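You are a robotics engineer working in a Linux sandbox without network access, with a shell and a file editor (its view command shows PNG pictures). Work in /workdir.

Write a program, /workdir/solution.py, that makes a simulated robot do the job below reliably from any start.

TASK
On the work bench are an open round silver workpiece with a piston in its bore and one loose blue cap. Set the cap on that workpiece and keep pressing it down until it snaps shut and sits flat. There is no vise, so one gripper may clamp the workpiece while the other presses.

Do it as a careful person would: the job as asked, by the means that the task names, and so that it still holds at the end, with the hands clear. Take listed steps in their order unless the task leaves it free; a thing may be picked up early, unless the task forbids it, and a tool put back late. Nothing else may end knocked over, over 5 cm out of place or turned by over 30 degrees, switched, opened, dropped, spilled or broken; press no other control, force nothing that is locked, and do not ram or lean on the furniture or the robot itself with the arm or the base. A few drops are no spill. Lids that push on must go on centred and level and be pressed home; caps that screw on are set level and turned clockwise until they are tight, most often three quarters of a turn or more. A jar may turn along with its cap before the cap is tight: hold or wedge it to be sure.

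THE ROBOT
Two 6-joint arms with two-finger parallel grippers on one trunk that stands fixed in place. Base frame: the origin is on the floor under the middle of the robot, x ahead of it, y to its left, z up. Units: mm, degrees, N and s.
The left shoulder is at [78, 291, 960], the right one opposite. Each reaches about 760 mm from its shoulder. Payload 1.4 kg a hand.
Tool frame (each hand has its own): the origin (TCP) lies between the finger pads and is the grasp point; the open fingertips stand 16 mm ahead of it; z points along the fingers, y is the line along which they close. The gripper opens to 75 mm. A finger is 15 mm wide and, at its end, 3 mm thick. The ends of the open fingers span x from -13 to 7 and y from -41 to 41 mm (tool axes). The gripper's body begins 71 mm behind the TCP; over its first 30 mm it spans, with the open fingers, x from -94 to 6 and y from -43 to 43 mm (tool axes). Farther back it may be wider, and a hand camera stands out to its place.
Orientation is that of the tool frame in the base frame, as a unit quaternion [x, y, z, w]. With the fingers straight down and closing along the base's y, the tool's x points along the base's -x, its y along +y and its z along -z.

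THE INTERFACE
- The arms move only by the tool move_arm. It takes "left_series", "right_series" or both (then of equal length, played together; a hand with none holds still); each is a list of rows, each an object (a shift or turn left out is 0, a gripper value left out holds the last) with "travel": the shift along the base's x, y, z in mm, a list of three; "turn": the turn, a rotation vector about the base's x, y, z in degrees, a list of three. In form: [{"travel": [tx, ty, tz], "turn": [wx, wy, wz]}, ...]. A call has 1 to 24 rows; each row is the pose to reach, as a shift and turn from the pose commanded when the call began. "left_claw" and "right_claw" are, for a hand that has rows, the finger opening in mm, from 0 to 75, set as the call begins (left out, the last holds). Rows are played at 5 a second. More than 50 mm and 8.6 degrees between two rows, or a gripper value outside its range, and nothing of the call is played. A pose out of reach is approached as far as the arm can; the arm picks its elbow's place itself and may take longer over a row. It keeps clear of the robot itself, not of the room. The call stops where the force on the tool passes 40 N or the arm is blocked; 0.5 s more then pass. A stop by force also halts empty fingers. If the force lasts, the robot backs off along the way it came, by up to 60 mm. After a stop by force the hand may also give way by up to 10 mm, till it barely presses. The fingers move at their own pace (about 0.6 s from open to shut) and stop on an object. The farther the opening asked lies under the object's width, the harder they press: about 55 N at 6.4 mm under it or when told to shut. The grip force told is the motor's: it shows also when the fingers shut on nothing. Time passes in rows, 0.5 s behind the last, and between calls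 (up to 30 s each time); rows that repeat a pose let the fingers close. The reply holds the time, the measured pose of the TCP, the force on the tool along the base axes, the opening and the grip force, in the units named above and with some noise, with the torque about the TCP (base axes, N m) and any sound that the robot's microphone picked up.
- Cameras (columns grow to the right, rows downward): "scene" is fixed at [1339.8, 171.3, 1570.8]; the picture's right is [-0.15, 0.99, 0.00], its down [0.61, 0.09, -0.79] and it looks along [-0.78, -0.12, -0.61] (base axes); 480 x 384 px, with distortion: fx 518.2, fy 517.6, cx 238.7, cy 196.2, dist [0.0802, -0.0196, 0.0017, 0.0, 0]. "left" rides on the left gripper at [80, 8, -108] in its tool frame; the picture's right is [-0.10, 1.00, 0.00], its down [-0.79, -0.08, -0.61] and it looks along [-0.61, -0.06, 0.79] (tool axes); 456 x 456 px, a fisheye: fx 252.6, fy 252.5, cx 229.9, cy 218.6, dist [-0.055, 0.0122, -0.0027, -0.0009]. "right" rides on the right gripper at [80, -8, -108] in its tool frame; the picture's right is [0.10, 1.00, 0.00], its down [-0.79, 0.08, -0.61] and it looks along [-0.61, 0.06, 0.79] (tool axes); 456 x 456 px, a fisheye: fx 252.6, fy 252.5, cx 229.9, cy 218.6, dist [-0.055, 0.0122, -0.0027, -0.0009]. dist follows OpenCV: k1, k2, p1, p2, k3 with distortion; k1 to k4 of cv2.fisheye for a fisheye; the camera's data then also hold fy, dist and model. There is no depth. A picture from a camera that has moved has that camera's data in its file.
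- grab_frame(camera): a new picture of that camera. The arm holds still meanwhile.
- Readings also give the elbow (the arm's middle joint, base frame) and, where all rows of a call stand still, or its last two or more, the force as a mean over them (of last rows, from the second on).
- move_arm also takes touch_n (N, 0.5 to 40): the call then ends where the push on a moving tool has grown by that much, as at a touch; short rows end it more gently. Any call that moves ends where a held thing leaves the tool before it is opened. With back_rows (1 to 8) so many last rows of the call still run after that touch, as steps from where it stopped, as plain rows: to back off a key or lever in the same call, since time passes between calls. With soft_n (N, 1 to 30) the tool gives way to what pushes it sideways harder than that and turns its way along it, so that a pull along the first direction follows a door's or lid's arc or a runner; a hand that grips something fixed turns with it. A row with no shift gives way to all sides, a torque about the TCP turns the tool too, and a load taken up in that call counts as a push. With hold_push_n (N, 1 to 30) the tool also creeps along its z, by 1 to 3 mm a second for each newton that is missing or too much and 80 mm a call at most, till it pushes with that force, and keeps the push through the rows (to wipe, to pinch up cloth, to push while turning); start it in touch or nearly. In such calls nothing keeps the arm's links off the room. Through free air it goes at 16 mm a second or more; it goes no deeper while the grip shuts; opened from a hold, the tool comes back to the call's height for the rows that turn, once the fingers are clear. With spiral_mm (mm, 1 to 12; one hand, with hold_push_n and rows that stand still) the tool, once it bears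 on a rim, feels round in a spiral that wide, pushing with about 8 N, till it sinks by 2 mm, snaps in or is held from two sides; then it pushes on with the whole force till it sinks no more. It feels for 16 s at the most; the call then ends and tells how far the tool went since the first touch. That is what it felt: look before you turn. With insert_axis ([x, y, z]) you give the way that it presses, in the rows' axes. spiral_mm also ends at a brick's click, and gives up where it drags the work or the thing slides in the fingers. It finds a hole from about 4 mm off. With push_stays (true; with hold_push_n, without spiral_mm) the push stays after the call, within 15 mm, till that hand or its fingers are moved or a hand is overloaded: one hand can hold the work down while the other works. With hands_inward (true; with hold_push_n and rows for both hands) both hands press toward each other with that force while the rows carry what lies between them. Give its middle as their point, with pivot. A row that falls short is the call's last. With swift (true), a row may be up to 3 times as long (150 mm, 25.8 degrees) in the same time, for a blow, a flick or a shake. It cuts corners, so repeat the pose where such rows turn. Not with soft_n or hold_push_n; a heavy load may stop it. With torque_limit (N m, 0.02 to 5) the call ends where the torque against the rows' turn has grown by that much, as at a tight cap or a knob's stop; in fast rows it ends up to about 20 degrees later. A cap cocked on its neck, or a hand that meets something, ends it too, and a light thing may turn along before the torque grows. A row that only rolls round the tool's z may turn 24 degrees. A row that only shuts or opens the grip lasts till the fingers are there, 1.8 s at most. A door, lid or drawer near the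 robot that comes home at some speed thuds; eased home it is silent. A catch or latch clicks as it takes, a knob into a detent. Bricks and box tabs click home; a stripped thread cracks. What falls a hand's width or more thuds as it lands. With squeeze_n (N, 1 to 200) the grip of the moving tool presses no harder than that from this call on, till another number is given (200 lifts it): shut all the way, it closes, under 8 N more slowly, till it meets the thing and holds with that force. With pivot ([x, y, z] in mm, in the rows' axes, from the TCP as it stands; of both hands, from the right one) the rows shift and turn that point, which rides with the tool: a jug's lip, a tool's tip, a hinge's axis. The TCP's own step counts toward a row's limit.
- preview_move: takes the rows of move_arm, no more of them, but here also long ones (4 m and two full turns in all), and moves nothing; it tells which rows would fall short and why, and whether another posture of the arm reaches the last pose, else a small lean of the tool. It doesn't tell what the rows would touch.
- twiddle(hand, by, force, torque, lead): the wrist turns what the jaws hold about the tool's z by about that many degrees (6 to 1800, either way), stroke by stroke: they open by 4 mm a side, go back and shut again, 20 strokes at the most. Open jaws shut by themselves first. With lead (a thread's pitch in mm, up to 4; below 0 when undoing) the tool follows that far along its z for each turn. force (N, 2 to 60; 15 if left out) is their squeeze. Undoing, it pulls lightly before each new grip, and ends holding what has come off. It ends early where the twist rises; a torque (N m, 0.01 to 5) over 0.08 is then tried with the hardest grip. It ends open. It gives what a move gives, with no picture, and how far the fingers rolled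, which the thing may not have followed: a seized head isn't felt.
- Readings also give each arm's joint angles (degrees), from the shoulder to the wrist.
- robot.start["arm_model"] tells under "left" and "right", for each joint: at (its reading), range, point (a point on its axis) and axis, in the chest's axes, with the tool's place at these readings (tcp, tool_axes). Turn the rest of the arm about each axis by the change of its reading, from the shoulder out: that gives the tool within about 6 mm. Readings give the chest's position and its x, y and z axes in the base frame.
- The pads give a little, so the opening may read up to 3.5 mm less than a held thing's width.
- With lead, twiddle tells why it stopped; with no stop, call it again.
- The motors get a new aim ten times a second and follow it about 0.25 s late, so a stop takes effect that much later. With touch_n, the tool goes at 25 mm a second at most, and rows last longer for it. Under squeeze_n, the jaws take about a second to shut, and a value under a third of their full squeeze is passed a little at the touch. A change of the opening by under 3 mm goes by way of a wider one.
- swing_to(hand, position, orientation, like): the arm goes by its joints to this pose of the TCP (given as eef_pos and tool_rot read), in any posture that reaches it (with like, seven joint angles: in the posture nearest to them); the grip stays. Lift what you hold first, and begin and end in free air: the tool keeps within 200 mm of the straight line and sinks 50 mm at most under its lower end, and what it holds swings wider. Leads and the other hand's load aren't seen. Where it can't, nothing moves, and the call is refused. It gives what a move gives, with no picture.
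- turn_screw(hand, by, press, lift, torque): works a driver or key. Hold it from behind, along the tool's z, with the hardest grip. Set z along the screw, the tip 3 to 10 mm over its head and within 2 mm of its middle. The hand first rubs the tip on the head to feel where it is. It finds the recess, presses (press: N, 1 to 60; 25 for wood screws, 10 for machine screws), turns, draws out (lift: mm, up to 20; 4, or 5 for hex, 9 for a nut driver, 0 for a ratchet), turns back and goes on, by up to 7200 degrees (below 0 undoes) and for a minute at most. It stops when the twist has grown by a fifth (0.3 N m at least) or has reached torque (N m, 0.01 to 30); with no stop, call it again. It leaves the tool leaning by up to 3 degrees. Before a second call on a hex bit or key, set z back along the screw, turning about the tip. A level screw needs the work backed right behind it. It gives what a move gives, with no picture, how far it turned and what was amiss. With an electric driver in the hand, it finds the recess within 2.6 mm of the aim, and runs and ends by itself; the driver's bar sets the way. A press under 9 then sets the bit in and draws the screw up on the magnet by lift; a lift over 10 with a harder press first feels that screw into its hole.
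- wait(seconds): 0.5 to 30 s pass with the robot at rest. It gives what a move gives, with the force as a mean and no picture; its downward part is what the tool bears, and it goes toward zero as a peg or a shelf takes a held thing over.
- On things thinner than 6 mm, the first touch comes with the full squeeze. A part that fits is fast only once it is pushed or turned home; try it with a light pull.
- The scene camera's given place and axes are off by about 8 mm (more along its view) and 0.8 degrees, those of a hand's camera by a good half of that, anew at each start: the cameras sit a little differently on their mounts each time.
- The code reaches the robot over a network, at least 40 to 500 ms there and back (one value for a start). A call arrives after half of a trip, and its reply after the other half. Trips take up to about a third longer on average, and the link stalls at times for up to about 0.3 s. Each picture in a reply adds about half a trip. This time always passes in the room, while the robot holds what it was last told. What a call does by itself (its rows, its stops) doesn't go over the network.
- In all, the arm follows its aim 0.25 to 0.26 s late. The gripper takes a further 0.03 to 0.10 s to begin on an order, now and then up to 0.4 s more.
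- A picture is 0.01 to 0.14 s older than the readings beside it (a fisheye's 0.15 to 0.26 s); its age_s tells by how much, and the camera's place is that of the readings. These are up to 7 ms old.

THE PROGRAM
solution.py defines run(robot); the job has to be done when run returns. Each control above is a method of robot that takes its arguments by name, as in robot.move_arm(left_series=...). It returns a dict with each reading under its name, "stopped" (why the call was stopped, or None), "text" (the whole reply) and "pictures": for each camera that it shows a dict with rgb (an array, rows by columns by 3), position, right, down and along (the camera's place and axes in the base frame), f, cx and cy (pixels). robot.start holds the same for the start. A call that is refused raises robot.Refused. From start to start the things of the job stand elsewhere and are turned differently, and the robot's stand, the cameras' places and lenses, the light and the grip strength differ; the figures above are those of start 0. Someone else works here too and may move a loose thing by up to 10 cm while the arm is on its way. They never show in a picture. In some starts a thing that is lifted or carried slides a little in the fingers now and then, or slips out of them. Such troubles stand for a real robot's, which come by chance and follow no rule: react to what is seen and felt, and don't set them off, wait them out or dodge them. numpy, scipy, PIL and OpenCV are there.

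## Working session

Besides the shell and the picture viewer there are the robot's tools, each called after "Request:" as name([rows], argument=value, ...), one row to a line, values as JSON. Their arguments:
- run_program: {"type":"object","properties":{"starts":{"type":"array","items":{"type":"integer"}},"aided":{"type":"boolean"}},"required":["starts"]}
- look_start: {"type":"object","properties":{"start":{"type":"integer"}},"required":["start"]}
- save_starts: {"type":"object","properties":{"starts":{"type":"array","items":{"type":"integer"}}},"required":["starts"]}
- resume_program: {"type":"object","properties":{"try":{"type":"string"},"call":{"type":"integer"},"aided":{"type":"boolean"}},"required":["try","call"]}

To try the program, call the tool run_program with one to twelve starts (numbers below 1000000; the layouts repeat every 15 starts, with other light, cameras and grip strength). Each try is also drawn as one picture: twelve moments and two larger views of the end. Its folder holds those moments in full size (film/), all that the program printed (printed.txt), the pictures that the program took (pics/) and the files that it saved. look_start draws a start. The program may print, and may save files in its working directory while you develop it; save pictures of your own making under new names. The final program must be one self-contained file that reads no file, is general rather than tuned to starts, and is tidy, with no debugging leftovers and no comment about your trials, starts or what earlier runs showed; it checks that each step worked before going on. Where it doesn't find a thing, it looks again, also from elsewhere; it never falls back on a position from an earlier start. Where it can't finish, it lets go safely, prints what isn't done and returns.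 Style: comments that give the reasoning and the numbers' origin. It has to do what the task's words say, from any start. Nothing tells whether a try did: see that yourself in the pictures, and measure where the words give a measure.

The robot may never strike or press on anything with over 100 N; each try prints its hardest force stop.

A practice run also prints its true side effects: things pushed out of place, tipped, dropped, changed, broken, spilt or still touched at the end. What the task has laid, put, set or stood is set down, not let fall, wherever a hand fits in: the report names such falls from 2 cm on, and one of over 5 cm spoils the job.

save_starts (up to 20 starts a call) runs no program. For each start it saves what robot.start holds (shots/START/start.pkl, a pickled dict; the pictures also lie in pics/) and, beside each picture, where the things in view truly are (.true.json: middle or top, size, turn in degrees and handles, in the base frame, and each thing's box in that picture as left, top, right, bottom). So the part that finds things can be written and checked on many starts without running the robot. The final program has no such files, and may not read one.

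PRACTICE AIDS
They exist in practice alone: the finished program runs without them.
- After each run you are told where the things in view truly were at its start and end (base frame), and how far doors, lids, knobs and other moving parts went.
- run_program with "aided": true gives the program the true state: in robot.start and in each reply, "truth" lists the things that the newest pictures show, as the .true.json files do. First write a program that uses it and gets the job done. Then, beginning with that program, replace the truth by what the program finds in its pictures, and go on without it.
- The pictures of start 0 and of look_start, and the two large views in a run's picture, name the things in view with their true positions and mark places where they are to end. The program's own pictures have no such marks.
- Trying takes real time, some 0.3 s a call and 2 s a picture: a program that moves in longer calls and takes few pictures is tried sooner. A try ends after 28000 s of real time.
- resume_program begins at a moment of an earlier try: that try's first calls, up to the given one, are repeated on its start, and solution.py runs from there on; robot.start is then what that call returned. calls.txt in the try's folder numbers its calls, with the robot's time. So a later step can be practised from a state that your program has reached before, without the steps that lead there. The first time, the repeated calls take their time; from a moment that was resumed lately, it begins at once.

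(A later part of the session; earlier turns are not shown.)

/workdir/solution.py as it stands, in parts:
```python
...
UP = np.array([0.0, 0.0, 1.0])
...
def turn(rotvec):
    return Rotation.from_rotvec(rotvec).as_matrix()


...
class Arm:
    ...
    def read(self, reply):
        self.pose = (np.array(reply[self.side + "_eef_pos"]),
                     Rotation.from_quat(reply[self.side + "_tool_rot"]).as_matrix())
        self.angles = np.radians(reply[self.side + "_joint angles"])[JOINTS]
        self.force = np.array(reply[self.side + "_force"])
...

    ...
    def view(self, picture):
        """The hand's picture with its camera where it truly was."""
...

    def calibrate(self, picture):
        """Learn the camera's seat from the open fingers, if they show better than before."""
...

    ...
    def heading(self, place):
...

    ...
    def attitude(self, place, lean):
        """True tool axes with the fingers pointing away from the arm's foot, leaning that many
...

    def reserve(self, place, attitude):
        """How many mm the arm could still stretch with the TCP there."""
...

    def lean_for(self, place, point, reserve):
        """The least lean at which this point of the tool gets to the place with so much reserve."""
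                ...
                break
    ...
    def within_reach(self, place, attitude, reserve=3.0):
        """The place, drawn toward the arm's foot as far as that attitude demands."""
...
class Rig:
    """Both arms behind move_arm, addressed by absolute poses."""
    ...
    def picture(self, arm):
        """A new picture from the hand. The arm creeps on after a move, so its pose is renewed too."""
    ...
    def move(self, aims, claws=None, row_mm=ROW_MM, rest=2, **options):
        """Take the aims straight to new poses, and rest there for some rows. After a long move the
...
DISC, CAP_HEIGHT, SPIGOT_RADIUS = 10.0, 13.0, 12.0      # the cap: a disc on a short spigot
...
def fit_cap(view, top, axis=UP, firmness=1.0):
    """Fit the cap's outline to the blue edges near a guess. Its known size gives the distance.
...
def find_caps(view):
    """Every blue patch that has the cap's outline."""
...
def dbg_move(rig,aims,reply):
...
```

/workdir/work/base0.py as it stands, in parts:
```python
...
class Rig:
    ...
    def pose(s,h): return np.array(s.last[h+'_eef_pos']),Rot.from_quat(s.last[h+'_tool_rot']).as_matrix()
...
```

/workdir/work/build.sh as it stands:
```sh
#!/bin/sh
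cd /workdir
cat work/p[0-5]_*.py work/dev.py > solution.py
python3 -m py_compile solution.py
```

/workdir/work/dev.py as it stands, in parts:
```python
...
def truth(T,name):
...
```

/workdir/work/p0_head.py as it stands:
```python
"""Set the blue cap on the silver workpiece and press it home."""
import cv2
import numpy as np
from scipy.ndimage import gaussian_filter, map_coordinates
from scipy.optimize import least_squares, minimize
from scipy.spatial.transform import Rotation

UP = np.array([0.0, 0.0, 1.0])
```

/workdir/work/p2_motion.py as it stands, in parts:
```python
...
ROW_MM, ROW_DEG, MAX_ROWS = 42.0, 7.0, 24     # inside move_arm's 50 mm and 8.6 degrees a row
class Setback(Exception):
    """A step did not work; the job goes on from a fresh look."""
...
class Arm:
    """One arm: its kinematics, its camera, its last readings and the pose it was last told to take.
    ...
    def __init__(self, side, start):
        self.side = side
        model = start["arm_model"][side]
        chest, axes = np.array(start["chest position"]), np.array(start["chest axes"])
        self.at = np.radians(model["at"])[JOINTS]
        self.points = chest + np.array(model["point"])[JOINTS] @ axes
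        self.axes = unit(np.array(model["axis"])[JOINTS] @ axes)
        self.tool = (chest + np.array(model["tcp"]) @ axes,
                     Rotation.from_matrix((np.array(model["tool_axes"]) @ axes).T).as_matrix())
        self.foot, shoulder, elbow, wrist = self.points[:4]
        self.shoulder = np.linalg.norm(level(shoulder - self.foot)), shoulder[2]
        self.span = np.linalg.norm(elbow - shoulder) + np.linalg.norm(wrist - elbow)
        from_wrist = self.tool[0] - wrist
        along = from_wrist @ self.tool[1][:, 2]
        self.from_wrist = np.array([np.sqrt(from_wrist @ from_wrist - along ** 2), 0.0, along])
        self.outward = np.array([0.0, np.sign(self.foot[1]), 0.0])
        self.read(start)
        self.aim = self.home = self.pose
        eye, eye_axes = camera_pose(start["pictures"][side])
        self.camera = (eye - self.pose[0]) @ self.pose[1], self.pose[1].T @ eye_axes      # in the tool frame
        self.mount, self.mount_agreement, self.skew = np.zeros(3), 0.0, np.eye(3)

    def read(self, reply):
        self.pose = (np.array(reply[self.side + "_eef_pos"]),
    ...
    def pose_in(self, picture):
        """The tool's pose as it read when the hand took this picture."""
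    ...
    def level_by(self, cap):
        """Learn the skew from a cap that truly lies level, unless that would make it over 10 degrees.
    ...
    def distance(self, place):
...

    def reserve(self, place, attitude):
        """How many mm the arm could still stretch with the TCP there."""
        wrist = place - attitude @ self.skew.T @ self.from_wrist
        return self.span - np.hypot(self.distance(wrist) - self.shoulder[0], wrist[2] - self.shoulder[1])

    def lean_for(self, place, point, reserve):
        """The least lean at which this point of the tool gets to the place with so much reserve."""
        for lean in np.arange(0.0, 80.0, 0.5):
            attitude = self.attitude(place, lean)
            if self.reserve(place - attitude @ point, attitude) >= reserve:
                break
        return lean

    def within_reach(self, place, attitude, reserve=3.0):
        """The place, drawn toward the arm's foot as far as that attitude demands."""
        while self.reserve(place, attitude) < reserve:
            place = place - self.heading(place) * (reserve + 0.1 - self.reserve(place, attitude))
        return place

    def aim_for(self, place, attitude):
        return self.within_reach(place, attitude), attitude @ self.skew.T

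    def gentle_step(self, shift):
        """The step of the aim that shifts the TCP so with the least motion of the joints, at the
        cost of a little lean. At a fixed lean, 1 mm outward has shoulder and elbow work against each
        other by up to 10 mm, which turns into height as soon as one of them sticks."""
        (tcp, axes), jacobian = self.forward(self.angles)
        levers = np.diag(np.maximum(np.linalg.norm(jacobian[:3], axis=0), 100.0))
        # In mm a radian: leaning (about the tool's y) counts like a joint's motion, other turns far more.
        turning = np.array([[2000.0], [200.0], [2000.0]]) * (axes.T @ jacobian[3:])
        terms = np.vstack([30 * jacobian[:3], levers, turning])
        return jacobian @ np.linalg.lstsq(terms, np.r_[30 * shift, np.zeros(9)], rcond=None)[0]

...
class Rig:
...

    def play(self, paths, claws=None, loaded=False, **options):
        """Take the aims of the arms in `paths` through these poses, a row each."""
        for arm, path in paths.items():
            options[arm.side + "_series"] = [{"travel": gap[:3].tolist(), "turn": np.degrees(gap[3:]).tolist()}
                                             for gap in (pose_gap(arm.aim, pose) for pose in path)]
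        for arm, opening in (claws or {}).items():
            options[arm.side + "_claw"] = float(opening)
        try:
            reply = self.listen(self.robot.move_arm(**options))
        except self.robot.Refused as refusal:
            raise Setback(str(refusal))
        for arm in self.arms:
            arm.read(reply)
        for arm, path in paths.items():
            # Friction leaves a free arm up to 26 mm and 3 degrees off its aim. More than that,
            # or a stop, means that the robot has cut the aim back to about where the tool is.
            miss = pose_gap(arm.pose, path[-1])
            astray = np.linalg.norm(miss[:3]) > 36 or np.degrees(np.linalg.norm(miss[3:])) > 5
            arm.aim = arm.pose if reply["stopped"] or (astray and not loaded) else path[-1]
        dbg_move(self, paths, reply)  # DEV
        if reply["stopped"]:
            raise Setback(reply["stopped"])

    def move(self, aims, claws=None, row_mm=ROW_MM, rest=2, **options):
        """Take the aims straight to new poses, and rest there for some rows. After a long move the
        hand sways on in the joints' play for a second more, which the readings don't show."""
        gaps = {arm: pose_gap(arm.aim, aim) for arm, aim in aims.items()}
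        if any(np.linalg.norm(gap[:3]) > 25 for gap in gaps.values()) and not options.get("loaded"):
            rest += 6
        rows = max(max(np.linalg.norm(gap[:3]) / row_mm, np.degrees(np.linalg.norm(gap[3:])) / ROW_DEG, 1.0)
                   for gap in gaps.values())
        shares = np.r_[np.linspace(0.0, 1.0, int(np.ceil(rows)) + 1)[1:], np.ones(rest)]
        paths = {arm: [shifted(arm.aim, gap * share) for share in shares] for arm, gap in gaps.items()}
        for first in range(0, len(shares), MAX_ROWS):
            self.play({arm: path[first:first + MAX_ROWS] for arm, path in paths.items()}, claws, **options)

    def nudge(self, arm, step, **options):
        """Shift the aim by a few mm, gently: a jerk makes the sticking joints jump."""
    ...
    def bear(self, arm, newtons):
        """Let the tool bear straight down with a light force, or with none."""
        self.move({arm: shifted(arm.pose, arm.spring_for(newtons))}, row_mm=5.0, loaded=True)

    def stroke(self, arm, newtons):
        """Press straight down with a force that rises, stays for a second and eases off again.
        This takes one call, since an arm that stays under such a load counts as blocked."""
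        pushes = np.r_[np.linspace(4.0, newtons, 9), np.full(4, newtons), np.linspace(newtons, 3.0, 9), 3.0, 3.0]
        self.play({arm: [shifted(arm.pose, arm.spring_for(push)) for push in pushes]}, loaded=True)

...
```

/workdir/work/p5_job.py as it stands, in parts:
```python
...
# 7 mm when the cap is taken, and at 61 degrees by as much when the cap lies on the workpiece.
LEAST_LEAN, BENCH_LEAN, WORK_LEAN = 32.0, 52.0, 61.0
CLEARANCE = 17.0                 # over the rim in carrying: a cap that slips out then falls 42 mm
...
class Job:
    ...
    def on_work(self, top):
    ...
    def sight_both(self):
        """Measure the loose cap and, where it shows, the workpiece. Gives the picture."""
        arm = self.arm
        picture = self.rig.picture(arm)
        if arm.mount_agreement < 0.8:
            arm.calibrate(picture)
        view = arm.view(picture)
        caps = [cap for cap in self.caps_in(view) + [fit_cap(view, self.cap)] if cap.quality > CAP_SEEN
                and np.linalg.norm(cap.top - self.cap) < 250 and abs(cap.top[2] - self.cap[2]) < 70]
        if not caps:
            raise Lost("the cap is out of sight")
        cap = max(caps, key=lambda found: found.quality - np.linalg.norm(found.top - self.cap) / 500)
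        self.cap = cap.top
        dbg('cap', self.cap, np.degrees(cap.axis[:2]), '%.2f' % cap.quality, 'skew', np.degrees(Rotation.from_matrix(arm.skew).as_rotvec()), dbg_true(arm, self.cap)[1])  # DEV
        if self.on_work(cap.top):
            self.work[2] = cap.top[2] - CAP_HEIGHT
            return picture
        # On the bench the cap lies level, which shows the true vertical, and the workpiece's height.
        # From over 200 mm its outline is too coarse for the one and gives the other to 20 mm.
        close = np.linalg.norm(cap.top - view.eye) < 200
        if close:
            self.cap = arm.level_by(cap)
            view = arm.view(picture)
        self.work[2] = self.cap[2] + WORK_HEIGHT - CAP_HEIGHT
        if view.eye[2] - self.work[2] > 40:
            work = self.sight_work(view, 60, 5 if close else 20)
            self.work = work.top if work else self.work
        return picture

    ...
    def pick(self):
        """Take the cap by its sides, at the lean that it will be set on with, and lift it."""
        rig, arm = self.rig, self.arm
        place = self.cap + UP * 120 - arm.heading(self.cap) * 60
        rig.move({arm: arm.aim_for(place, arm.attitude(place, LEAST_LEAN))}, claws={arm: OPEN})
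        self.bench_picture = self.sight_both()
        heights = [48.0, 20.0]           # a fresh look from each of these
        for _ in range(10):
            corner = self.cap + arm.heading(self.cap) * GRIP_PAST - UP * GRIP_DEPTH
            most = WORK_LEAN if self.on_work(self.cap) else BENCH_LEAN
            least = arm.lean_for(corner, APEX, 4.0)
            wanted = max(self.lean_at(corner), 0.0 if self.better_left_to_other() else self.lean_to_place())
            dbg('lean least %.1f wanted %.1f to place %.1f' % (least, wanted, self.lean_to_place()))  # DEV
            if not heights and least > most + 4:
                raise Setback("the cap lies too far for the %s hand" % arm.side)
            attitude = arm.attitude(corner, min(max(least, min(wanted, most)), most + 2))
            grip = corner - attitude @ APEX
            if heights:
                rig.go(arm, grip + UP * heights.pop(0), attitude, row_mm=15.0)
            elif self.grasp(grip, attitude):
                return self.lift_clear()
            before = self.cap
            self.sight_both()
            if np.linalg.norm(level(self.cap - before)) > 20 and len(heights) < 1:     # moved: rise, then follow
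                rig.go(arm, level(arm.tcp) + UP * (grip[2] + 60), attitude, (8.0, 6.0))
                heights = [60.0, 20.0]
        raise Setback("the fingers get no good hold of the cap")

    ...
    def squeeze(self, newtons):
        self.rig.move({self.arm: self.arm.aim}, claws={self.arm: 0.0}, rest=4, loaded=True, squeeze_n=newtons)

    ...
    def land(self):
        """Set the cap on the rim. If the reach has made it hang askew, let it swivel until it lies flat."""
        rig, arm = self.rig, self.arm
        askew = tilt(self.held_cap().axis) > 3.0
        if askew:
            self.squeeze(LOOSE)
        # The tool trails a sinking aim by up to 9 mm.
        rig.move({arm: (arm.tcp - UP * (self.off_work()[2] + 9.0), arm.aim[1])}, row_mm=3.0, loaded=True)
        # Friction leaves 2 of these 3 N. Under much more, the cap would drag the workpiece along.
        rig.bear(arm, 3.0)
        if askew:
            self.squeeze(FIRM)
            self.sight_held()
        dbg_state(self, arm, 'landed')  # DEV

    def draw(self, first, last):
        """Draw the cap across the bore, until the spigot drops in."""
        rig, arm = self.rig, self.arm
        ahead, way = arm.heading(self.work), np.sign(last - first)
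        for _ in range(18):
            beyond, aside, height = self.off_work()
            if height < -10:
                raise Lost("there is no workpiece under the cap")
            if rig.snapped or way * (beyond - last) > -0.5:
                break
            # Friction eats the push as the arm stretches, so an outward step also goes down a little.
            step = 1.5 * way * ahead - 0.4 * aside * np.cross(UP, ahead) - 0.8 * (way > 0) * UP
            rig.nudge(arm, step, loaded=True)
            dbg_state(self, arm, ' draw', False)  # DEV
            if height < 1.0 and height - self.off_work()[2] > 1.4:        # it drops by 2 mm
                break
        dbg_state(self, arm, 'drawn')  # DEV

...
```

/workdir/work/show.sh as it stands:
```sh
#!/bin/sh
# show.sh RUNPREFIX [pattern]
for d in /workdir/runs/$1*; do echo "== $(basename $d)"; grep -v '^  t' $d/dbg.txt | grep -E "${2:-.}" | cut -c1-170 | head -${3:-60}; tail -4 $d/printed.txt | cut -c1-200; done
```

```bash
cd /workdir; cat > work/x7.py <<'E'


def run(robot):
    rig = Rig(robot); arm = rig.arms[0]
    C = truth(robot.start['truth'], 'cap'); W = truth(robot.start['truth'], 'capped workpiece')
    if C is None: C = np.array([710., -80, 791])
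    C = C + UP * 6.5
    h = arm.heading(C); B = np.array([h, np.cross(UP, h), UP])
    lean = arm.lean_for(C + UP * 70, np.zeros(3), 3.0); att = arm.attitude(C, lean); place = C + UP * 70 + h * 50
    print('lean', lean)
    rig.move({arm: (arm.within_reach(place + UP * 60, att, 50), att)}, claws={arm: 75})
    arm.calibrate(rig.picture(arm))
    for res in (50, 35, 25, 18, 13, 9, 6, 4, 2, 9, 25):
        try:
            rig.move({arm: (arm.within_reach(place, att, res), att)}, loaded=True, rest=7, row_mm=6)
        except Setback as e: print(str(e)[:70])
        v = arm.view(rig.picture(arm)); caps = [c for c in find_caps(v) if np.linalg.norm(c.top - C) < 120]
        if not caps: print(res, 'no cap'); continue
        c = fit_cap(v, caps[0].top, caps[0].axis, 0.05); c = fit_cap(v, c.top, c.axis, 0.05)
        tip = turn(np.cross(c.axis, UP)); top = arm.tcp + tip @ (c.top - arm.tcp)
        print('res %2d (%.1f)' % (res, arm.reserve(*arm.pose)), np.degrees(arm.angles[1:4]), 'tilt', np.degrees(B @ c.axis)[:2], 'read-true', B @ (top - C), 'F %.0f' % (arm.force @ h))
    for x in (0, 1):
        r = robot.move_arm(right_series=[{'travel': (h * 40 * k * (1 - 2 * x)).tolist()} for k in (1, 2, 3, 3, 3)])
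        arm.read(r); print(arm.tcp, r['stopped'], [l[:300] for l in r['text'].split('\n') if not l.startswith(('left_', 'right_', 'chest', 't:'))])
E
cat work/p[0-4]_*.py work/dev.py work/x7.py > solution.py
```

```text
(no output)
```

Request:
run_program(starts=[52,41,54], aided=true)

```text
start 52: the program ran to its end; ended at 39 s after 26 calls; force stops 1, the hardest at 40 N; side effects: none; picture: runs/041_start52/film.png
truly, at the start (base frame, mm): capped workpiece middle [621.0, 50.0, 797.0], turned -90.0 degrees; fitted piston middle [621.0, 50.0, 800.0], turned -170.0 degrees; cap middle [660.0, -80.0, 791.0], turned -90.0 degrees
truly, at the end (base frame, mm): capped workpiece middle [621.0, 50.0, 797.0], turned -90.0 degrees; cap middle [660.0, -80.0, 791.0], turned -90.0 degrees; fitted piston middle [621.0, 50.0, 800.0], turned -170.0 degrees; hex key middle [860.0, -160.0, 787.0], turned -70.0 degrees; sponge middle [841.0, 20.0, 801.0]; piston middle [862.0, -278.0, 798.0], turned -90.0 degrees; piston middle [876.0, -314.0, 798.0], turned -90.0 degrees; cross screwdriver middle [951.0, -90.0, 800.0], turned -86.0 degrees; piston middle [859.0, -370.0, 798.0], turned -90.0 degrees; piston middle [922.0, -284.0, 798.0], turned -90.0 degrees; piston tray middle [895.0, -330.0, 793.0], turned -90.0 degrees; steel parts dish middle [876.0, 150.0, 806.0], turned -90.0 degrees; piston middle [901.0, -376.0, 798.0], turned -90.0 degrees; piston middle [927.0, -345.0, 798.0], turned -90.0 degrees
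lean 40.0
res 50 (51.0) [49.7 65.  25.5] tilt [6.4 1.6] read-true [35.5 10.1 26.7] F -7
res 35 (36.8) [53.9 57.1 28.1] tilt [-6.   0.7] read-true [ 9.2  8.5 13. ] F -8
res 25 (27.4) [57.2 51.  30.8] tilt [-6.5  0.9] read-true [ 9.5  8.8 13. ] F -9
res 18 (19.4) [60.3 45.1 33.7] tilt [-6.1  1.1] read-true [10.8  9.3 13.9] F -10
res 13 (15.3) [62.3 41.4 35.6] tilt [-5.9  1.3] read-true [11.9 10.  14.6] F -13
res  9 (11.0) [64.5 37.  37.8] tilt [-5.7  1.1] read-true [14.7  9.5 15.5] F -13
res  6 (7.3) [66.5 32.6 39.9] tilt [-5.9  1.1] read-true [19.6  9.8 15.9] F -13
res  4 (6.0) [67.6 30.5 40.8] tilt [-5.7  1.3] read-true [23.   9.6 17.1] F -12
stopped in row 2 (right hand): the force on the tool passed its limit 
res  2 (5.5) [70.4 30.5 42.7] tilt [-6.6  1. ] read-true [26.4  9.4 15. ] F 10
res  9 (7.2) [66.  32.5 39.7] tilt [-6.   0.8] read-true [19.1  8.8 17.7] F 8
res 25 (22.7) [58.5 47.6 32.7] tilt [-6.2  1. ] read-true [10.8  9.8 15.5] F 12
[673.3 -75.5 902.2] None ['right hand out of reach, approached as far as the arm can: row 1 (row 1: the arm is stretched; short by 15.0 mm and 0.0 degrees)', "right joints allow a turn about the tool's z of: [30.0, -30.0]", 'stops so far: 1, the hardest at 40 N']
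[ 555.1 -118.   875.8] None ["right joints allow a turn about the tool's z of: [120.0, -120.0]", 'stops so far: 1, the hardest at 40 N']

start 41: the program ran to its end; ended at 38 s after 26 calls; force stops 0; side effects: none; picture: runs/041_start41/film.png
truly, at the start (base frame, mm): capped workpiece middle [700.0, 92.0, 797.0], turned -90.0 degrees; fitted piston middle [700.0, 92.0, 800.0], turned -170.0 degrees
truly, at the end (base frame, mm): capped workpiece middle [700.0, 92.0, 797.0], turned -90.0 degrees; cap middle [710.0, -80.0, 791.0], turned -90.0 degrees; fitted piston middle [700.0, 92.0, 800.0], turned -170.0 degrees; hex key middle [910.0, -160.0, 787.0], turned -70.0 degrees; sponge middle [920.0, 62.0, 801.0]; piston middle [926.0, -314.0, 798.0], turned -90.0 degrees; piston middle [909.0, -370.0, 798.0], turned -90.0 degrees; piston tray middle [945.0, -330.0, 793.0], turned -90.0 degrees; piston middle [972.0, -284.0, 798.0], turned -90.0 degrees; piston middle [951.0, -376.0, 798.0], turned -90.0 degrees; cross screwdriver middle [1030.0, -48.0, 800.0], turned -86.0 degrees; piston middle [977.0, -345.0, 798.0], turned -90.0 degrees
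lean 52.0
res 50 (51.5) [53.3 65.  10. ] tilt [-2.1 -1.2] read-true [5.  0.2 5.2] F -7
res 35 (37.3) [57.4 57.2 12.6] tilt [-2.  -0.8] read-true [4.2 0.8 5.6] F -8
res 25 (27.1) [60.8 50.6 15.9] tilt [-2.3 -1. ] read-true [3.9 0.6 5.7] F -7
res 18 (19.6) [63.9 44.8 18.6] tilt [-2.  -1.1] read-true [3.3 0.6 6.2] F -9
res 13 (14.5) [66.1 40.3 20.8] tilt [-1.9 -1.2] read-true [3.6 0.3 6.4] F -9
res  9 (10.6) [68.2 36.3 22.7] tilt [-1.7 -1.1] read-true [3.9 0.4 6.5] F -9
res  6 (7.6) [70.  32.6 24.6] tilt [-1.7 -1.1] read-true [3.9 0.7 6.7] F -10
res  4 (5.4) [71.6 29.5 26.1] tilt [-1.9 -1.3] read-true [4.5 0.7 6.8] F -9
res  2 (4.0) [73.2 26.4 27.7] tilt [-1.8 -1.2] read-true [5.  0.5 6.8] F -11
res  9 (9.3) [70.4 34.7 24.1] tilt [-2.1 -1. ] read-true [4.6 1.3 7.8] F 9
res 25 (24.9) [63.1 48.9 17.2] tilt [-2.3 -1.3] read-true [4.8 0.6 6.8] F 10
[718.7 -76.3 887.6] None ['right hand out of reach, approached as far as the arm can: row 1 (row 1: the arm is stretched; short by 14.0 mm and 0.0 degrees)', "right joints allow a turn about the tool's z of: [120.0, -120.0]"]
[ 600.3 -116.6  856.2] None ["right joints allow a turn about the tool's z of: [120.0, -120.0]"]

start 54: the program ran to its end; ended at 45 s after 26 calls; force stops 0; side effects: none; picture: runs/041_start54/film.png
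truly, at the start (base frame, mm): capped workpiece middle [617.0, 0.0, 797.0], turned -90.0 degrees; cap middle [660.0, -130.0, 791.0], turned -90.0 degrees; fitted piston middle [617.0, 0.0, 800.0], turned -170.0 degrees
truly, at the end (base frame, mm): capped workpiece middle [617.0, 0.0, 797.0], turned -90.0 degrees; cap middle [660.0, -130.0, 791.0], turned -90.0 degrees; fitted piston middle [617.0, 0.0, 800.0], turned -170.0 degrees; hex key middle [860.0, -210.0, 787.0], turned -70.0 degrees; sponge middle [837.0, -30.0, 801.0]; piston middle [862.0, -328.0, 798.0], turned -90.0 degrees; piston middle [876.0, -364.0, 798.0], turned -90.0 degrees; nut middle [855.0, 92.0, 803.0], turned -65.0 degrees; cross screwdriver middle [947.0, -140.0, 800.0], turned -86.0 degrees; piston middle [859.0, -420.0, 798.0], turned -90.0 degrees; nut middle [885.0, 76.0, 803.0], turned -15.0 degrees; piston tray middle [895.0, -380.0, 793.0], turned -90.0 degrees; piston middle [922.0, -334.0, 798.0], turned -90.0 degrees; steel parts dish middle [872.0, 100.0, 806.0], turned -90.0 degrees; nut middle [879.0, 101.0, 803.0], turned -40.0 degrees; nut middle [860.0, 128.0, 803.0], turned -90.0 degrees
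lean 36.5
res 50 (50.1) [48.7 64.7 30.4] tilt [-1.5 -0.3] read-true [ 6.1  0.1 -0. ] F -5
res 35 (35.3) [53.4 56.2 33.3] tilt [-1.5 -0.4] read-true [ 5.6 -1.3  0.2] F -9
res 25 (25.6) [56.9 49.8 36.1] tilt [-1.1 -0.3] read-true [ 5.4 -1.8  0.6] F -8
res 18 (18.2) [59.8 44.1 38.9] tilt [-1.6 -0.5] read-true [ 5.1 -2.4  0.1] F -9
res 13 (13.5) [62.2 39.6 41. ] tilt [-0.8 -0.2] read-true [ 4.8 -2.4  1.4] F -9
res  9 (9.0) [64.6 35.  43.1] tilt [-0.8 -0. ] read-true [ 5.1 -2.5  1.7] F -8
res  6 (5.8) [66.6 31.  45.1] tilt [-0.7 -0.1] read-true [ 5.6 -2.6  2.2] F -8
res  4 (4.1) [68.2 28.2 46.6] tilt [-0.7 -0.4] read-true [ 6.1 -2.8  2. ] F -10
res  2 (2.0) [70.6 23.4 49. ] tilt [-0.8 -0.3] read-true [ 7.3 -2.9  2.4] F -9
res  9 (7.9) [66.1 33.8 44.2] tilt [-0.9 -0. ] read-true [ 5.9 -1.5  2.3] F 9
res 25 (24.9) [58.5 49.2 37. ] tilt [-1.6 -0.5] read-true [ 5.5 -1.5  1.2] F 7
[ 667.3 -127.6  877.2] None ['right hand out of reach, approached as far as the arm can: row 1 (row 1: the arm is stretched; short by 15.0 mm and 0.0 degrees)', "right joints allow a turn about the tool's z of: [120.0, -120.0]"]
[ 550.2 -161.2  863. ] None ["right joints allow a turn about the tool's z of: [120.0, -120.0]"]
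```

```bash
cd /workdir; for d in runs/041_*; do echo $d; cat $d/printed.txt | cut -c1-500; done
```

```text
runs/041_start41
lean 52.0
res 50 (51.5) [53.3 65.  10. ] tilt [-2.1 -1.2] read-true [5.  0.2 5.2] F -7
res 35 (37.3) [57.4 57.2 12.6] tilt [-2.  -0.8] read-true [4.2 0.8 5.6] F -8
res 25 (27.1) [60.8 50.6 15.9] tilt [-2.3 -1. ] read-true [3.9 0.6 5.7] F -7
res 18 (19.6) [63.9 44.8 18.6] tilt [-2.  -1.1] read-true [3.3 0.6 6.2] F -9
res 13 (14.5) [66.1 40.3 20.8] tilt [-1.9 -1.2] read-true [3.6 0.3 6.4] F -9
res  9 (10.6) [68.2 36.3 22.7] tilt [-1.7 -1.1] read-true [3.9 0.4 6.5] F -9
res  6 (7.6) [70.  32.6 24.6] tilt [-1.7 -1.1] read-true [3.9 0.7 6.7] F -10
res  4 (5.4) [71.6 29.5 26.1] tilt [-1.9 -1.3] read-true [4.5 0.7 6.8] F -9
res  2 (4.0) [73.2 26.4 27.7] tilt [-1.8 -1.2] read-true [5.  0.5 6.8] F -11
res  9 (9.3) [70.4 34.7 24.1] tilt [-2.1 -1. ] read-true [4.6 1.3 7.8] F 9
res 25 (24.9) [63.1 48.9 17.2] tilt [-2.3 -1.3] read-true [4.8 0.6 6.8] F 10
[718.7 -76.3 887.6] None ['right hand out of reach, approached as far as the arm can: row 1 (row 1: the arm is stretched; short by 14.0 mm and 0.0 degrees)', "right joints allow a turn about the tool's z of: [120.0, -120.0]"]
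[ 600.3 -116.6  856.2] None ["right joints allow a turn about the tool's z of: [120.0, -120.0]"]
runs/041_start52
lean 40.0
res 50 (51.0) [49.7 65.  25.5] tilt [6.4 1.6] read-true [35.5 10.1 26.7] F -7
res 35 (36.8) [53.9 57.1 28.1] tilt [-6.   0.7] read-true [ 9.2  8.5 13. ] F -8
res 25 (27.4) [57.2 51.  30.8] tilt [-6.5  0.9] read-true [ 9.5  8.8 13. ] F -9
res 18 (19.4) [60.3 45.1 33.7] tilt [-6.1  1.1] read-true [10.8  9.3 13.9] F -10
res 13 (15.3) [62.3 41.4 35.6] tilt [-5.9  1.3] read-true [11.9 10.  14.6] F -13
res  9 (11.0) [64.5 37.  37.8] tilt [-5.7  1.1] read-true [14.7  9.5 15.5] F -13
res  6 (7.3) [66.5 32.6 39.9] tilt [-5.9  1.1] read-true [19.6  9.8 15.9] F -13
res  4 (6.0) [67.6 30.5 40.8] tilt [-5.7  1.3] read-true [23.   9.6 17.1] F -12
stopped in row 2 (right hand): the force on the tool passed its limit 
res  2 (5.5) [70.4 30.5 42.7] tilt [-6.6  1. ] read-true [26.4  9.4 15. ] F 10
res  9 (7.2) [66.  32.5 39.7] tilt [-6.   0.8] read-true [19.1  8.8 17.7] F 8
res 25 (22.7) [58.5 47.6 32.7] tilt [-6.2  1. ] read-true [10.8  9.8 15.5] F 12
[673.3 -75.5 902.2] None ['right hand out of reach, approached as far as the arm can: row 1 (row 1: the arm is stretched; short by 15.0 mm and 0.0 degrees)', "right joints allow a turn about the tool's z of: [30.0, -30.0]", 'stops so far: 1, the hardest at 40 N']
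[ 555.1 -118.   875.8] None ["right joints allow a turn about the tool's z of: [120.0, -120.0]", 'stops so far: 1, the hardest at 40 N']
runs/041_start54
lean 36.5
res 50 (50.1) [48.7 64.7 30.4] tilt [-1.5 -0.3] read-true [ 6.1  0.1 -0. ] F -5
res 35 (35.3) [53.4 56.2 33.3] tilt [-1.5 -0.4] read-true [ 5.6 -1.3  0.2] F -9
res 25 (25.6) [56.9 49.8 36.1] tilt [-1.1 -0.3] read-true [ 5.4 -1.8  0.6] F -8
res 18 (18.2) [59.8 44.1 38.9] tilt [-1.6 -0.5] read-true [ 5.1 -2.4  0.1] F -9
res 13 (13.5) [62.2 39.6 41. ] tilt [-0.8 -0.2] read-true [ 4.8 -2.4  1.4] F -9
res  9 (9.0) [64.6 35.  43.1] tilt [-0.8 -0. ] read-true [ 5.1 -2.5  1.7] F -8
res  6 (5.8) [66.6 31.  45.1] tilt [-0.7 -0.1] read-true [ 5.6 -2.6  2.2] F -8
res  4 (4.1) [68.2 28.2 46.6] tilt [-0.7 -0.4] read-true [ 6.1 -2.8  2. ] F -10
res  2 (2.0) [70.6 23.4 49. ] tilt [-0.8 -0.3] read-true [ 7.3 -2.9  2.4] F -9
res  9 (7.9) [66.1 33.8 44.2] tilt [-0.9 -0. ] read-true [ 5.9 -1.5  2.3] F 9
res 25 (24.9) [58.5 49.2 37. ] tilt [-1.6 -0.5] read-true [ 5.5 -1.5  1.2] F 7
[ 667.3 -127.6  877.2] None ['right hand out of reach, approached as far as the arm can: row 1 (row 1: the arm is stretched; short by 15.0 mm and 0.0 degrees)', "right joints allow a turn about the tool's z of: [120.0, -120.0]"]
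[ 550.2 -161.2  863. ] None ["right joints allow a turn about the tool's z of: [120.0, -120.0]"]
```

```bash
cd /workdir; cat work/lib.py; cat > work/t41.py <<'E'
import pickle,sys,glob
src=''.join(open('/workdir/work/'+f).read() for f in('p0_head.py','p1_camera.py','p2_motion.py','p3_parts.py','p4_work.py'))
exec(src); dbg=lambda *a:0
np.set_printoptions(precision=1,suppress=True,linewidth=170)
S=pickle.load(open('/workdir/shots/0/start.pkl','rb'))
for d in sorted(glob.glob('/workdir/runs/02[45]*')+glob.glob('/workdir/runs/03[16]*')):
    try: L=pickle.load(open(d+'/log.pkl','rb'))
    except: continue
    done=set()
    for i,e in enumerate(L):
        if 'sight_both' not in e['tag'] or e['name'] in done or 'camera' not in e['arms'][e['name']]: continue
        a=Arm(e['name'],S); A=e['arms'][e['name']]; a.camera,a.mount=A['camera'],A['mount']
        T=[np.array(t['centre'],float) for t in e['truth'] if t['name']=='cap']
        if not T or T[0][2]>795: continue
        C=T[0]+UP*6.5; v=a.view(e['pic']); a.pose=a.pose_in(e['pic'])
        caps=[c for c in find_caps(v) if np.linalg.norm(c.top-C)<60 and np.linalg.norm(c.top-v.eye)<170]
        if not caps: continue
        c=fit_cap(v,caps[0].top,caps[0].axis,0.05); h=a.heading(C); B=np.array([h,np.cross(UP,h),UP])
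        tip=turn(np.cross(c.axis,UP)); top=a.tcp+tip@(c.top-a.tcp)
        print(d[14:],e['name'][0],'res %.0f'%a.reserve(*a.pose),'trueatt res %.0f'%a.reserve(a.tcp,tip@a.pose[1]),'tilt',np.degrees(B@c.axis)[:2],'off',B@(top-C)); done.add(e['name'])
E
python3 work/t41.py
```

```text
import glob,sys,time
for f in sorted(glob.glob('/workdir/work/p[0-4]_*.py')): exec(compile(open(f).read(),f,'exec'))
import pickle
from PIL import Image, ImageDraw
np.set_printoptions(precision=1,suppress=True,linewidth=170)
def logs(pat):
    for d in sorted(glob.glob('/workdir/runs/'+pat)):
        try: yield d.split('/')[-1],pickle.load(open(d+'/log.pkl','rb'))
        except FileNotFoundError: pass
def tr(e,n):
    L=[np.array(t['centre']) for t in e['truth'] if t['name']==n and t['centre'][1]>-330 and t['centre'][0]<880]
    return L[0] if L else None
def tile(v,P,half=None,size=260,marks=None,text='',stretch=True):
    c=v.project(np.array(P,float)); half=half or int(1.0*40*v.focal[0]/np.linalg.norm(P-v.eye))
    x,y=int(c[0])-half,int(c[1])-half
    a=np.array(Image.fromarray(v.rgb.astype(np.uint8)).crop((x,y,x+2*half,y+2*half))).astype(float)
    if stretch:
        lo,hi=np.percentile(a[a>0],[3,99.5]) if (a>0).any() else (0,1); a=np.clip((a-lo)/(hi-lo+1),0,1)*255
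    im=Image.fromarray(a.astype(np.uint8)).resize((size,size),Image.BICUBIC); dr=ImageDraw.Draw(im)
    for m,col in (marks or []):
        for u in (m+.5-[x,y])*size/(2*half): dr.point([tuple(u),(u[0]+1,u[1])],fill=col)
    if v.fisheye: im=im.rotate(180)
    ImageDraw.Draw(im).text((2,2),text,fill='yellow'); return im
def sheet(T,cols=6,out='/workdir/work/a.png'):
    s=T[0].size[0]; W=Image.new('RGB',(s*cols,s*((len(T)+cols-1)//cols)))
    for k,t in enumerate(T): W.paste(t,((k%cols)*s,(k//cols)*s))
    W.save(out)
def view_of(e):
    """View with the arm's calibration as logged"""
    pic=e['pic']
    if e['name']=='scene': return View(pic)
    a=e['arms'][e['name']]; eye,ea=camera_pose(pic); axes=ea@a['camera'][1].T; tcp=eye-axes@a['camera'][0]; hand=axes@a['skew']
    return View(pic,(tcp+hand@(a['camera'][0]+a['camera'][1]@a['mount']),hand@a['camera'][1]))
def wmarks(v,w,col='red'):
    edges=WORK_EDGES@facing(w.top,w.axis,v.eye); return (v.project(w.top+edges[:,0]),col)
def tool_of(e):
    a=e['arms'][e['name']]; eye,ea=camera_pose(e['pic']); axes=ea@a['camera'][1].T; return eye-axes@a['camera'][0],axes@a['skew']
def cmarks(v,c,col='red'):
    axes=facing(c.top,c.axis,v.eye); return (v.project(c.top+cap_outline(axes@(v.eye-c.top))[:,0]@axes),col)
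class Fake:
    def __init__(s,v,img): s.__dict__=dict(v.__dict__); s.project=v.project; s.rgb=np.repeat(img[...,None],3,2)
024_start1 r res 4 trueatt res 1 tilt [-0.6  0. ] off [ 4.3 -2.2  2.4]
024_start1 l res 30 trueatt res 25 tilt [-1.3  1.2] off [ 4.3 -1.   4.4]
024_start10 r res 15 trueatt res 11 tilt [-1.1  1.1] off [ 4.9 -6.3  2.1]
024_start13 r res 23 trueatt res 39 tilt [4.4 1.5] off [ 11.2  -5.  -13.1]
024_start13 l res 37 trueatt res 37 tilt [ 0.  -2.4] off [ 7.2 -0.2 -2. ]
024_start3 r res 51 trueatt res 53 tilt [ 0.5 -0.8] off [ 5.5 -2.4 -2.1]
025_start1 r res 1 trueatt res -1 tilt [-0.5  0.1] off [ 4.8 -1.2  2.3]
025_start1 l res 15 trueatt res 10 tilt [-1.5  1.1] off [ 3.8 -3.8  4.8]
025_start21 r res 41 trueatt res 63 tilt [ 5.5 -1. ] off [  6.2  -9.3 -17.3]
025_start25 r res 6 trueatt res 1 tilt [-1.6  0.5] off [ 5.1 -6.   4. ]
025_start27 r res 85 trueatt res 84 tilt [-0.2  0.3] off [ 5.6 -1.9 -2.4]
025_start29 r res 22 trueatt res 15 tilt [-1.8 -1.1] off [2.7 9.  4.6]
025_start3 r res 50 trueatt res 54 tilt [ 1.  -0.5] off [ 5.5 -1.8 -2.1]
031_start25 r res 7 trueatt res 1 tilt [-1.7  0.3] off [ 5.6 -4.6  5.1]
031_start29 r res 22 trueatt res 15 tilt [-2. -1.] off [3.  9.  4.6]
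031_start41 r res 1 trueatt res -7 tilt [-2.2 -1.1] off [8.2 3.3 9.4]
031_start41 l res 26 trueatt res 29 tilt [0.8 1.2] off [ 5.5 -1.  -5.5]
031_start45 r res 3 trueatt res 5 tilt [0.4 0.1] off [ 7.2 -0.4 -1.4]
031_start45 l res 17 trueatt res 17 tilt [0.1 2.8] off [4.6 2.3 0. ]
031_start48 r res 50 trueatt res 53 tilt [0.8 0.2] off [ 3.9 -0.1 -0.8]
036_start40 r res 14 trueatt res 14 tilt [-0.2  0.9] off [ 3.1 -5.8  4.1]
036_start41 r res 5 trueatt res -3 tilt [-2.  -1.1] off [5.3 3.5 7. ]
036_start41 l res 39 trueatt res 42 tilt [0.9 1.3] off [ 6.1 -0.8 -5.8]
036_start46 r res 4 trueatt res 2 tilt [-0.8 -0.1] off [ 4.3 -1.   2.8]
036_start46 l res 31 trueatt res 24 tilt [-1.7  0.7] off [ 4.4 -0.6  3.2]
036_start50 r res 65 trueatt res 64 tilt [-0.2  2. ] off [ 4.2 -3.6 -0. ]
036_start51 r res 52 trueatt res 72 tilt [ 4.9 -0.9] off [  5.7  -9.2 -17.1]
036_start53 r res 26 trueatt res 25 tilt [-0.3 -1.2] off [ 4.3 -4.4  0.7]
036_start54 r res 17 trueatt res 13 tilt [-1.  0.] off [ 4.4 -3.4  2.5]
```

```bash
cd /workdir/work; python3 - <<'E'
s=open('p2_motion.py').read()
old=s[s.index("    def reserve(self, place, attitude):"):s.index("    def lean_for(")]
new='''    def reserve(self, place, attitude):
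        """How many mm the arm could still stretch with the TCP there. The skew (and 5 mm of sag) set the
        true wrist off the one that is read. With less reserve than 0.7 of that, the true hand hardly
        follows any more, and the elbow may run into its stop."""
        wrists = place - np.array([attitude @ self.skew.T, attitude]) @ self.from_wrist
        read, true = self.span - np.hypot(self.distance(wrists) - self.shoulder[0], wrists[:, 2] - self.shoulder[1])
        return read - max(0.7 * abs(read - true - 5.0) - 4.0, 0.0)

'''
s=s.replace(old,new)
old=s[s.index("    def within_reach("):s.index("    def gentle_step(")]
new='''    def aim_for(self, place, attitude):
        """The pose to command for a place, drawn toward the arm's foot as far as the reach demands."""
        while self.reserve(place, attitude) < self.least_reserve:
            place = place - self.heading(place) * (self.least_reserve + 0.1 - self.reserve(place, attitude))
        return place, attitude @ self.skew.T

'''
s=s.replace(old,new)
s=s.replace("""        self.mount, self.mount_agreement, self.skew = np.zeros(3), 0.0, np.eye(3)
""","""        self.mount, self.mount_agreement, self.skew = np.zeros(3), 0.0, np.eye(3)
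        self.least_reserve = 22.0        # until the skew is known: 6 degrees shift the wrist that far
""")
old=s[s.index("        for arm, path in paths.items():\n            # Friction leaves"):s.index("        dbg_move(")]
new='''        for arm, path in paths.items():
            # After a stop, or a row out of reach, the robot counts on from about where the tool is.
            cut_back = reply["stopped"] or arm.side + " hand out of reach" in reply["text"]
            arm.aim = arm.pose if cut_back else path[-1]
'''
s=s.replace(old,new)
s=s.replace("def play(self, paths, claws=None, loaded=False, **options):","def play(self, paths, claws=None, **options):")
s=s.replace("def move(self, aims, claws=None, row_mm=ROW_MM, rest=2, **options):","def move(self, aims, claws=None, row_mm=ROW_MM, rest=2, free=True, **options):")
s=s.replace("""        if any(np.linalg.norm(gap[:3]) > 25 for gap in gaps.values()) and not options.get("loaded"):""","""        if free and any(np.linalg.norm(gap[:3]) > 25 for gap in gaps.values()):""")
s=s.replace("row_mm=5.0, loaded=True)","row_mm=5.0, free=False)")
s=s.replace("for push in pushes]}, loaded=True)","for push in pushes]})")
open('p2_motion.py','w').write(s)

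s=open('p5_job.py').read()
s=s.replace("rest=4, loaded=True, squeeze_n=newtons","rest=4, squeeze_n=newtons")
s=s.replace("row_mm=3.0, loaded=True)","row_mm=3.0, free=False)")
s=s.replace("rig.nudge(arm, step, loaded=True)","rig.nudge(arm, step)")
s=s.replace("""        if self.on_work(cap.top):
            self.work[2] = cap.top[2] - CAP_HEIGHT
            return picture
        # On the bench the cap lies level, which shows the true vertical, and the workpiece's height.
        # From over 200 mm its outline is too coarse for the one and gives the other to 20 mm.
        close = np.linalg.norm(cap.top - view.eye) < 200
        if close:
            self.cap = arm.level_by(cap)
""","""        # On the bench the cap lies level, which shows the true vertical, and the workpiece's height.
        # From over 200 mm its outline is too coarse for the one and gives the other to 20 mm.
        close = np.linalg.norm(cap.top - view.eye) < 200
        if close:
            arm.least_reserve = 3.0
        if self.on_work(cap.top):
            self.work[2] = cap.top[2] - CAP_HEIGHT
            return picture
        if close:
            self.cap = arm.level_by(cap)
""")
s=s.replace("""            if not heights and least > most + 4:
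                raise Setback("the cap lies too far for the %s hand" % arm.side)
            attitude = arm.attitude(corner, min(max(least, min(wanted, most)), most + 2))
""","""            if not heights and least > WORK_LEAN + 3:
                raise Setback("the cap lies too far for the %s hand" % arm.side)
            # Only a cap that can't be reached otherwise is tried with more lean: the camera may
            # then hang beyond the bench's edge, and if it doesn't, the soft arm merely rests on it.
            attitude = arm.attitude(corner, min(max(least, min(wanted, most)), WORK_LEAN + 2))
""")
open('p5_job.py','w').write(s)
E
grep -n "loaded\|within_reach" p*.py; sh build.sh; sed -i 's/^LEAST_LEAN, BENCH_LEAN, WORK_LEAN = 32.0, 52.0, 61.0/LEAST_LEAN, BENCH_LEAN, WORK_LEAN = 32.0, 61.0, 61.0/' ../solution.py
```

```text
(no output)
```

Request:
run_program(starts=[55,52], aided=true)

```text
start 55: the program ran to its end; ended at 126 s after 69 calls; force stops 0; side effects: capped silver/cap tipped; picture: runs/042_start55/film.png
truly, at the start (base frame, mm): capped workpiece middle [723.0, 0.0, 797.0], turned -90.0 degrees; cap middle [710.0, -130.0, 791.0], turned -90.0 degrees
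truly, at the end (base frame, mm): capped workpiece middle [723.0, 0.0, 797.0], turned -90.0 degrees
Not done: the workpiece is nowhere to be seen.

start 52: the program ran to its end; ended at 125 s after 77 calls; force stops 0; side effects: none; picture: runs/042_start52/film.png
truly, at the start (base frame, mm): capped workpiece middle [621.0, 50.0, 797.0], turned -90.0 degrees; fitted piston middle [621.0, 50.0, 800.0], turned -170.0 degrees; cap middle [660.0, -80.0, 791.0], turned -90.0 degrees
truly, at the end (base frame, mm): capped workpiece middle [622.0, 51.0, 797.0], turned -90.0 degrees; cap middle [622.0, 51.0, 813.0], turned -78.0 degrees; fitted piston middle [622.0, 51.0, 800.0], turned -169.0 degrees; sponge middle [841.0, 20.0, 801.0]
truly, parts that move: kitchen scale tare button slides from 0 (shut) to 2 (open) mm: -0 at the start, -0 to -0 on the way, -0 at the end
Done: the cap has snapped shut and sits flat.
```

```bash
cd /workdir; sh work/show.sh 042 . 70 | grep -v draw
```

```text
== 042_start52
[pic 0] mount right [ 0.4 -1.9 -2.3] 0.95
[pic 1] mount left [2.9 4.6 3.2] 0.97
survey [708.7 -55.4 803.9] [(array([657.5,  79.3, 813.9]), 0.64), (array([612.9,  51.3, 805.6]), 0.63)]
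[pic 2] cap [688.6 -57.4 812.7] [6.6 4.2] 0.99 skew [0. 0. 0.] TRUE [ -10.4 -135.3  -25. ] tilt 0 W [621.  50.]
work [635.8  67.8 826.3] 0.63 
lean least 45.5 wanted 55.0 to place 55.0
[pic 3] cap [665.7 -65.9 815.9] [-6.1 -1.1] 1.00 skew [0. 0. 0.] TRUE [ -10.5 -135.3  -25. ] tilt 0 W [621.  50.]
work [619.2  64.4 830.3] 0.62 
lean least 35.5 wanted 47.5 to place 47.5
[pic 4] cap [660.6 -66.8 819. ] [-0.6 -0.1] 1.00 skew [-0.7  6.1  0.9] TRUE [ -10.7 -135.3  -25. ] tilt 0 W [621.  50.]
lean least 35.0 wanted 47.5 to place 47.5
grip miss [-0.8 -0.1 -1. ]
sag [-1.1 -0.1 -0.8]
[pic 5] held [ 2.  -0.  13.6] [-0.5 -0.7] 0.89 depth 4.6
[pic 6] held [ 2.7 -0.1 12.4] [0.8 0.3] 1.00 depth 4.9
work [627.4  76.6 824.9] 0.56 
[pic 7] held [ 2.2  0.1 13.3] [-0.2 -0.7] 1.00 depth 4.7
work [619.7  70.6 829.5] 0.62 
offset [ 0.7  0.3 13.1] TRUE [ 4.2  0.8 11. ] tilt 1 W [621.  50.]
[pic 8] held [ 2.1  0.  13.4] [1.7 0.6] 1.00 depth 4.6
work [619.5  68.7 831.1] 0.66 
offset [-5.9  1.3  3.9] TRUE [-5.3  1.1  3. ] tilt 2 W [621.  50.]
[pic 9] held [ 2.2  0.1 13.2] [2.2 0.8] 1.00 depth 4.7
work [620.6  68.5 831.7] 0.70 
offset [-7.8  1.4  4.4] TRUE [-7.5  1.3  5. ] tilt 3 W [621.  50.]
[pic 10] held [ 2.1  0.  13.4] [1.8 0.9] 1.00 depth 4.6
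work [619.5  66.6 831.2] 0.69 
offset [-5.9  1.2  7.8] TRUE [-7.5  1.3  8. ] tilt 3 W [621.  50.]
[pic 11] held [ 2.1  0.  13.4] [2.3 1.2] 1.00 depth 4.6
work [620.3  66.2 831.5] 0.69 
offset [-7.3  0.8  5.1] TRUE [-8.9  1.   6. ] tilt 3 W [621.  50.]
[pic 12] landed [-1.4  2.9 -4.2] Fz 2.7 TRUE [ 0.8 -0.5 -1. ] tilt 0 W [619.  50.]
!!  ['heard: snap']
[pic 14] held [ 2.4  0.1 13. ] [ 0.1 -0.3] 1.00 depth 4.7
pressed 13 True gap 0.0 tilt 0.3 [ 2.6  1.6 -5.1] Fz 2.7 TRUE [ 0.  0. -3.] tilt 0 W [622.  51.]
[pic 15] final [624.   69.9 840.2] [ 0.9 -0. ] 1.00 gap 0.1 1.80 TRUE [ 0.  0. -3.] tilt 0 W [622.  51.]
!!  ['right hand out of reach, approached as far as the arm can: row 6 (row 6: the arm would meet the other arm; short by 23.0 mm and 3.0 degrees)']
Done: the cap has snapped shut and sits flat.
== 042_start55
[pic 0] mount right [ 2.1 -2.8  9.4] 1.00
[pic 1] mount left [ 4.6 -0.4  5.5] 1.00
survey [ 735.5 -115.7  781.7] [(array([727.3,  13.9, 806.3]), 0.65), (array([755.7, -17.3, 800.7]), 0.61)]
[pic 2] cap [ 731.9 -122.3  791.6] [11.9  1.9] 0.96 skew [0. 0. 0.] TRUE [ -45.8 -122.4  -25. ] tilt 0 W [723.   0.]
work [725.8   7.8 810.8] 0.67 
lean least 50.5 wanted 64.0 to place 64.0
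[pic 3] cap [ 717.  -135.1  801.8] [-1.7 -0.1] 1.00 skew [0. 0. 0.] TRUE [ -44.3 -122.9  -25. ] tilt 0 W [723.   0.]
lean least 44.5 wanted 62.5 to place 62.5
[pic 4] cap [ 716.1 -133.7  804.2] [0.8 0.6] 0.78 skew [-0.2  1.7  0.3] TRUE [ -44.6 -122.8  -25. ] tilt 0 W [723.   0.]
lean least 45.5 wanted 63.5 to place 63.5
grip miss [-0.9 -0.4  1.6]
sag [-0.7 -1.5  2.3]
[pic 5] held [ 5.9  0.3 12.9] [ 0.3 -0.2] 0.79 depth 1.6
[pic 6] cap [ 714.  -133.7  803.5] [ 0.5 -0.1] 0.77 skew [-0.4  0.8  0.6] TRUE [ -45.1 -124.7  -25. ] tilt 0 W [723.   0.]
lean least 45.5 wanted 64.0 to place 64.0
grip miss [1.1 0.3 1.6]
sag [-1.  -0.5 -1. ]
[pic 7] held [ 1.9  0.2 11.6] [-0.6 -0. ] 0.79 depth 5.7
[pic 8] held [ 2.   0.1 11.9] [-2.2 -0.3] 0.94 depth 5.5
work [724.1  -0.3 814.7] 0.51 (array([724.1,  -0.3, 814.7]), '0.51')
!! stopped in row 9 (right hand): the held thing left the tool; the commanded pose is now the measured one ['stopped in row 9 (right hand): the held thing left the tool; 
!! setback stopped in row 9 (right hand): the held thing left the tool; the commanded pose is now the measured one
[pic 9] !! setback the cap is not in the fingers
[pic 10] !! setback the cap is out of sight
[pic 11] mount right [ 2.1 -2.8  9.4] 1.00
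[pic 12] mount left [ 4.6 -0.4  5.5] 0.94
[pic 13] mount right [ 2.1 -2.8  9.4] 1.00
[pic 14] mount left [ 4.6 -0.4  5.5] 0.97
[pic 15] mount right [ 2.1 -2.8  9.4] 0.95
[pic 16] mount left [ 4.6 -0.4  5.5] 0.97
[pic 17] mount right [ 2.1 -2.8  9.4] 0.98
[pic 18] mount left [ 4.6 -0.4  5.5] 1.00
survey [787.1 556.9 510. ] [(array([787.1, 556.9, 522. ]), 0.0), (array([787.1, 556.9, 522. ]), 0.0)]
[pic 19] mount right [ 2.1 -2.8  9.4] 0.97
[pic 20] mount left [ 4.6 -0.4  5.5] 0.56
survey [787.1 556.9 510. ] [(array([787.1, 556.9, 522. ]), 0.0), (array([787.1, 556.9, 522. ]), 0.0)]
[pic 21] mount right [ 2.1 -2.8  9.4] 0.95
[pic 22] mount left [ 4.6 -0.4  5.5] 0.55
survey [787.1 556.9 510. ] [(array([787.1, 556.9, 522. ]), 0.0), (array([787.1, 556.9, 522. ]), 0.0)]
Not done: the workpiece is nowhere to be seen.
```

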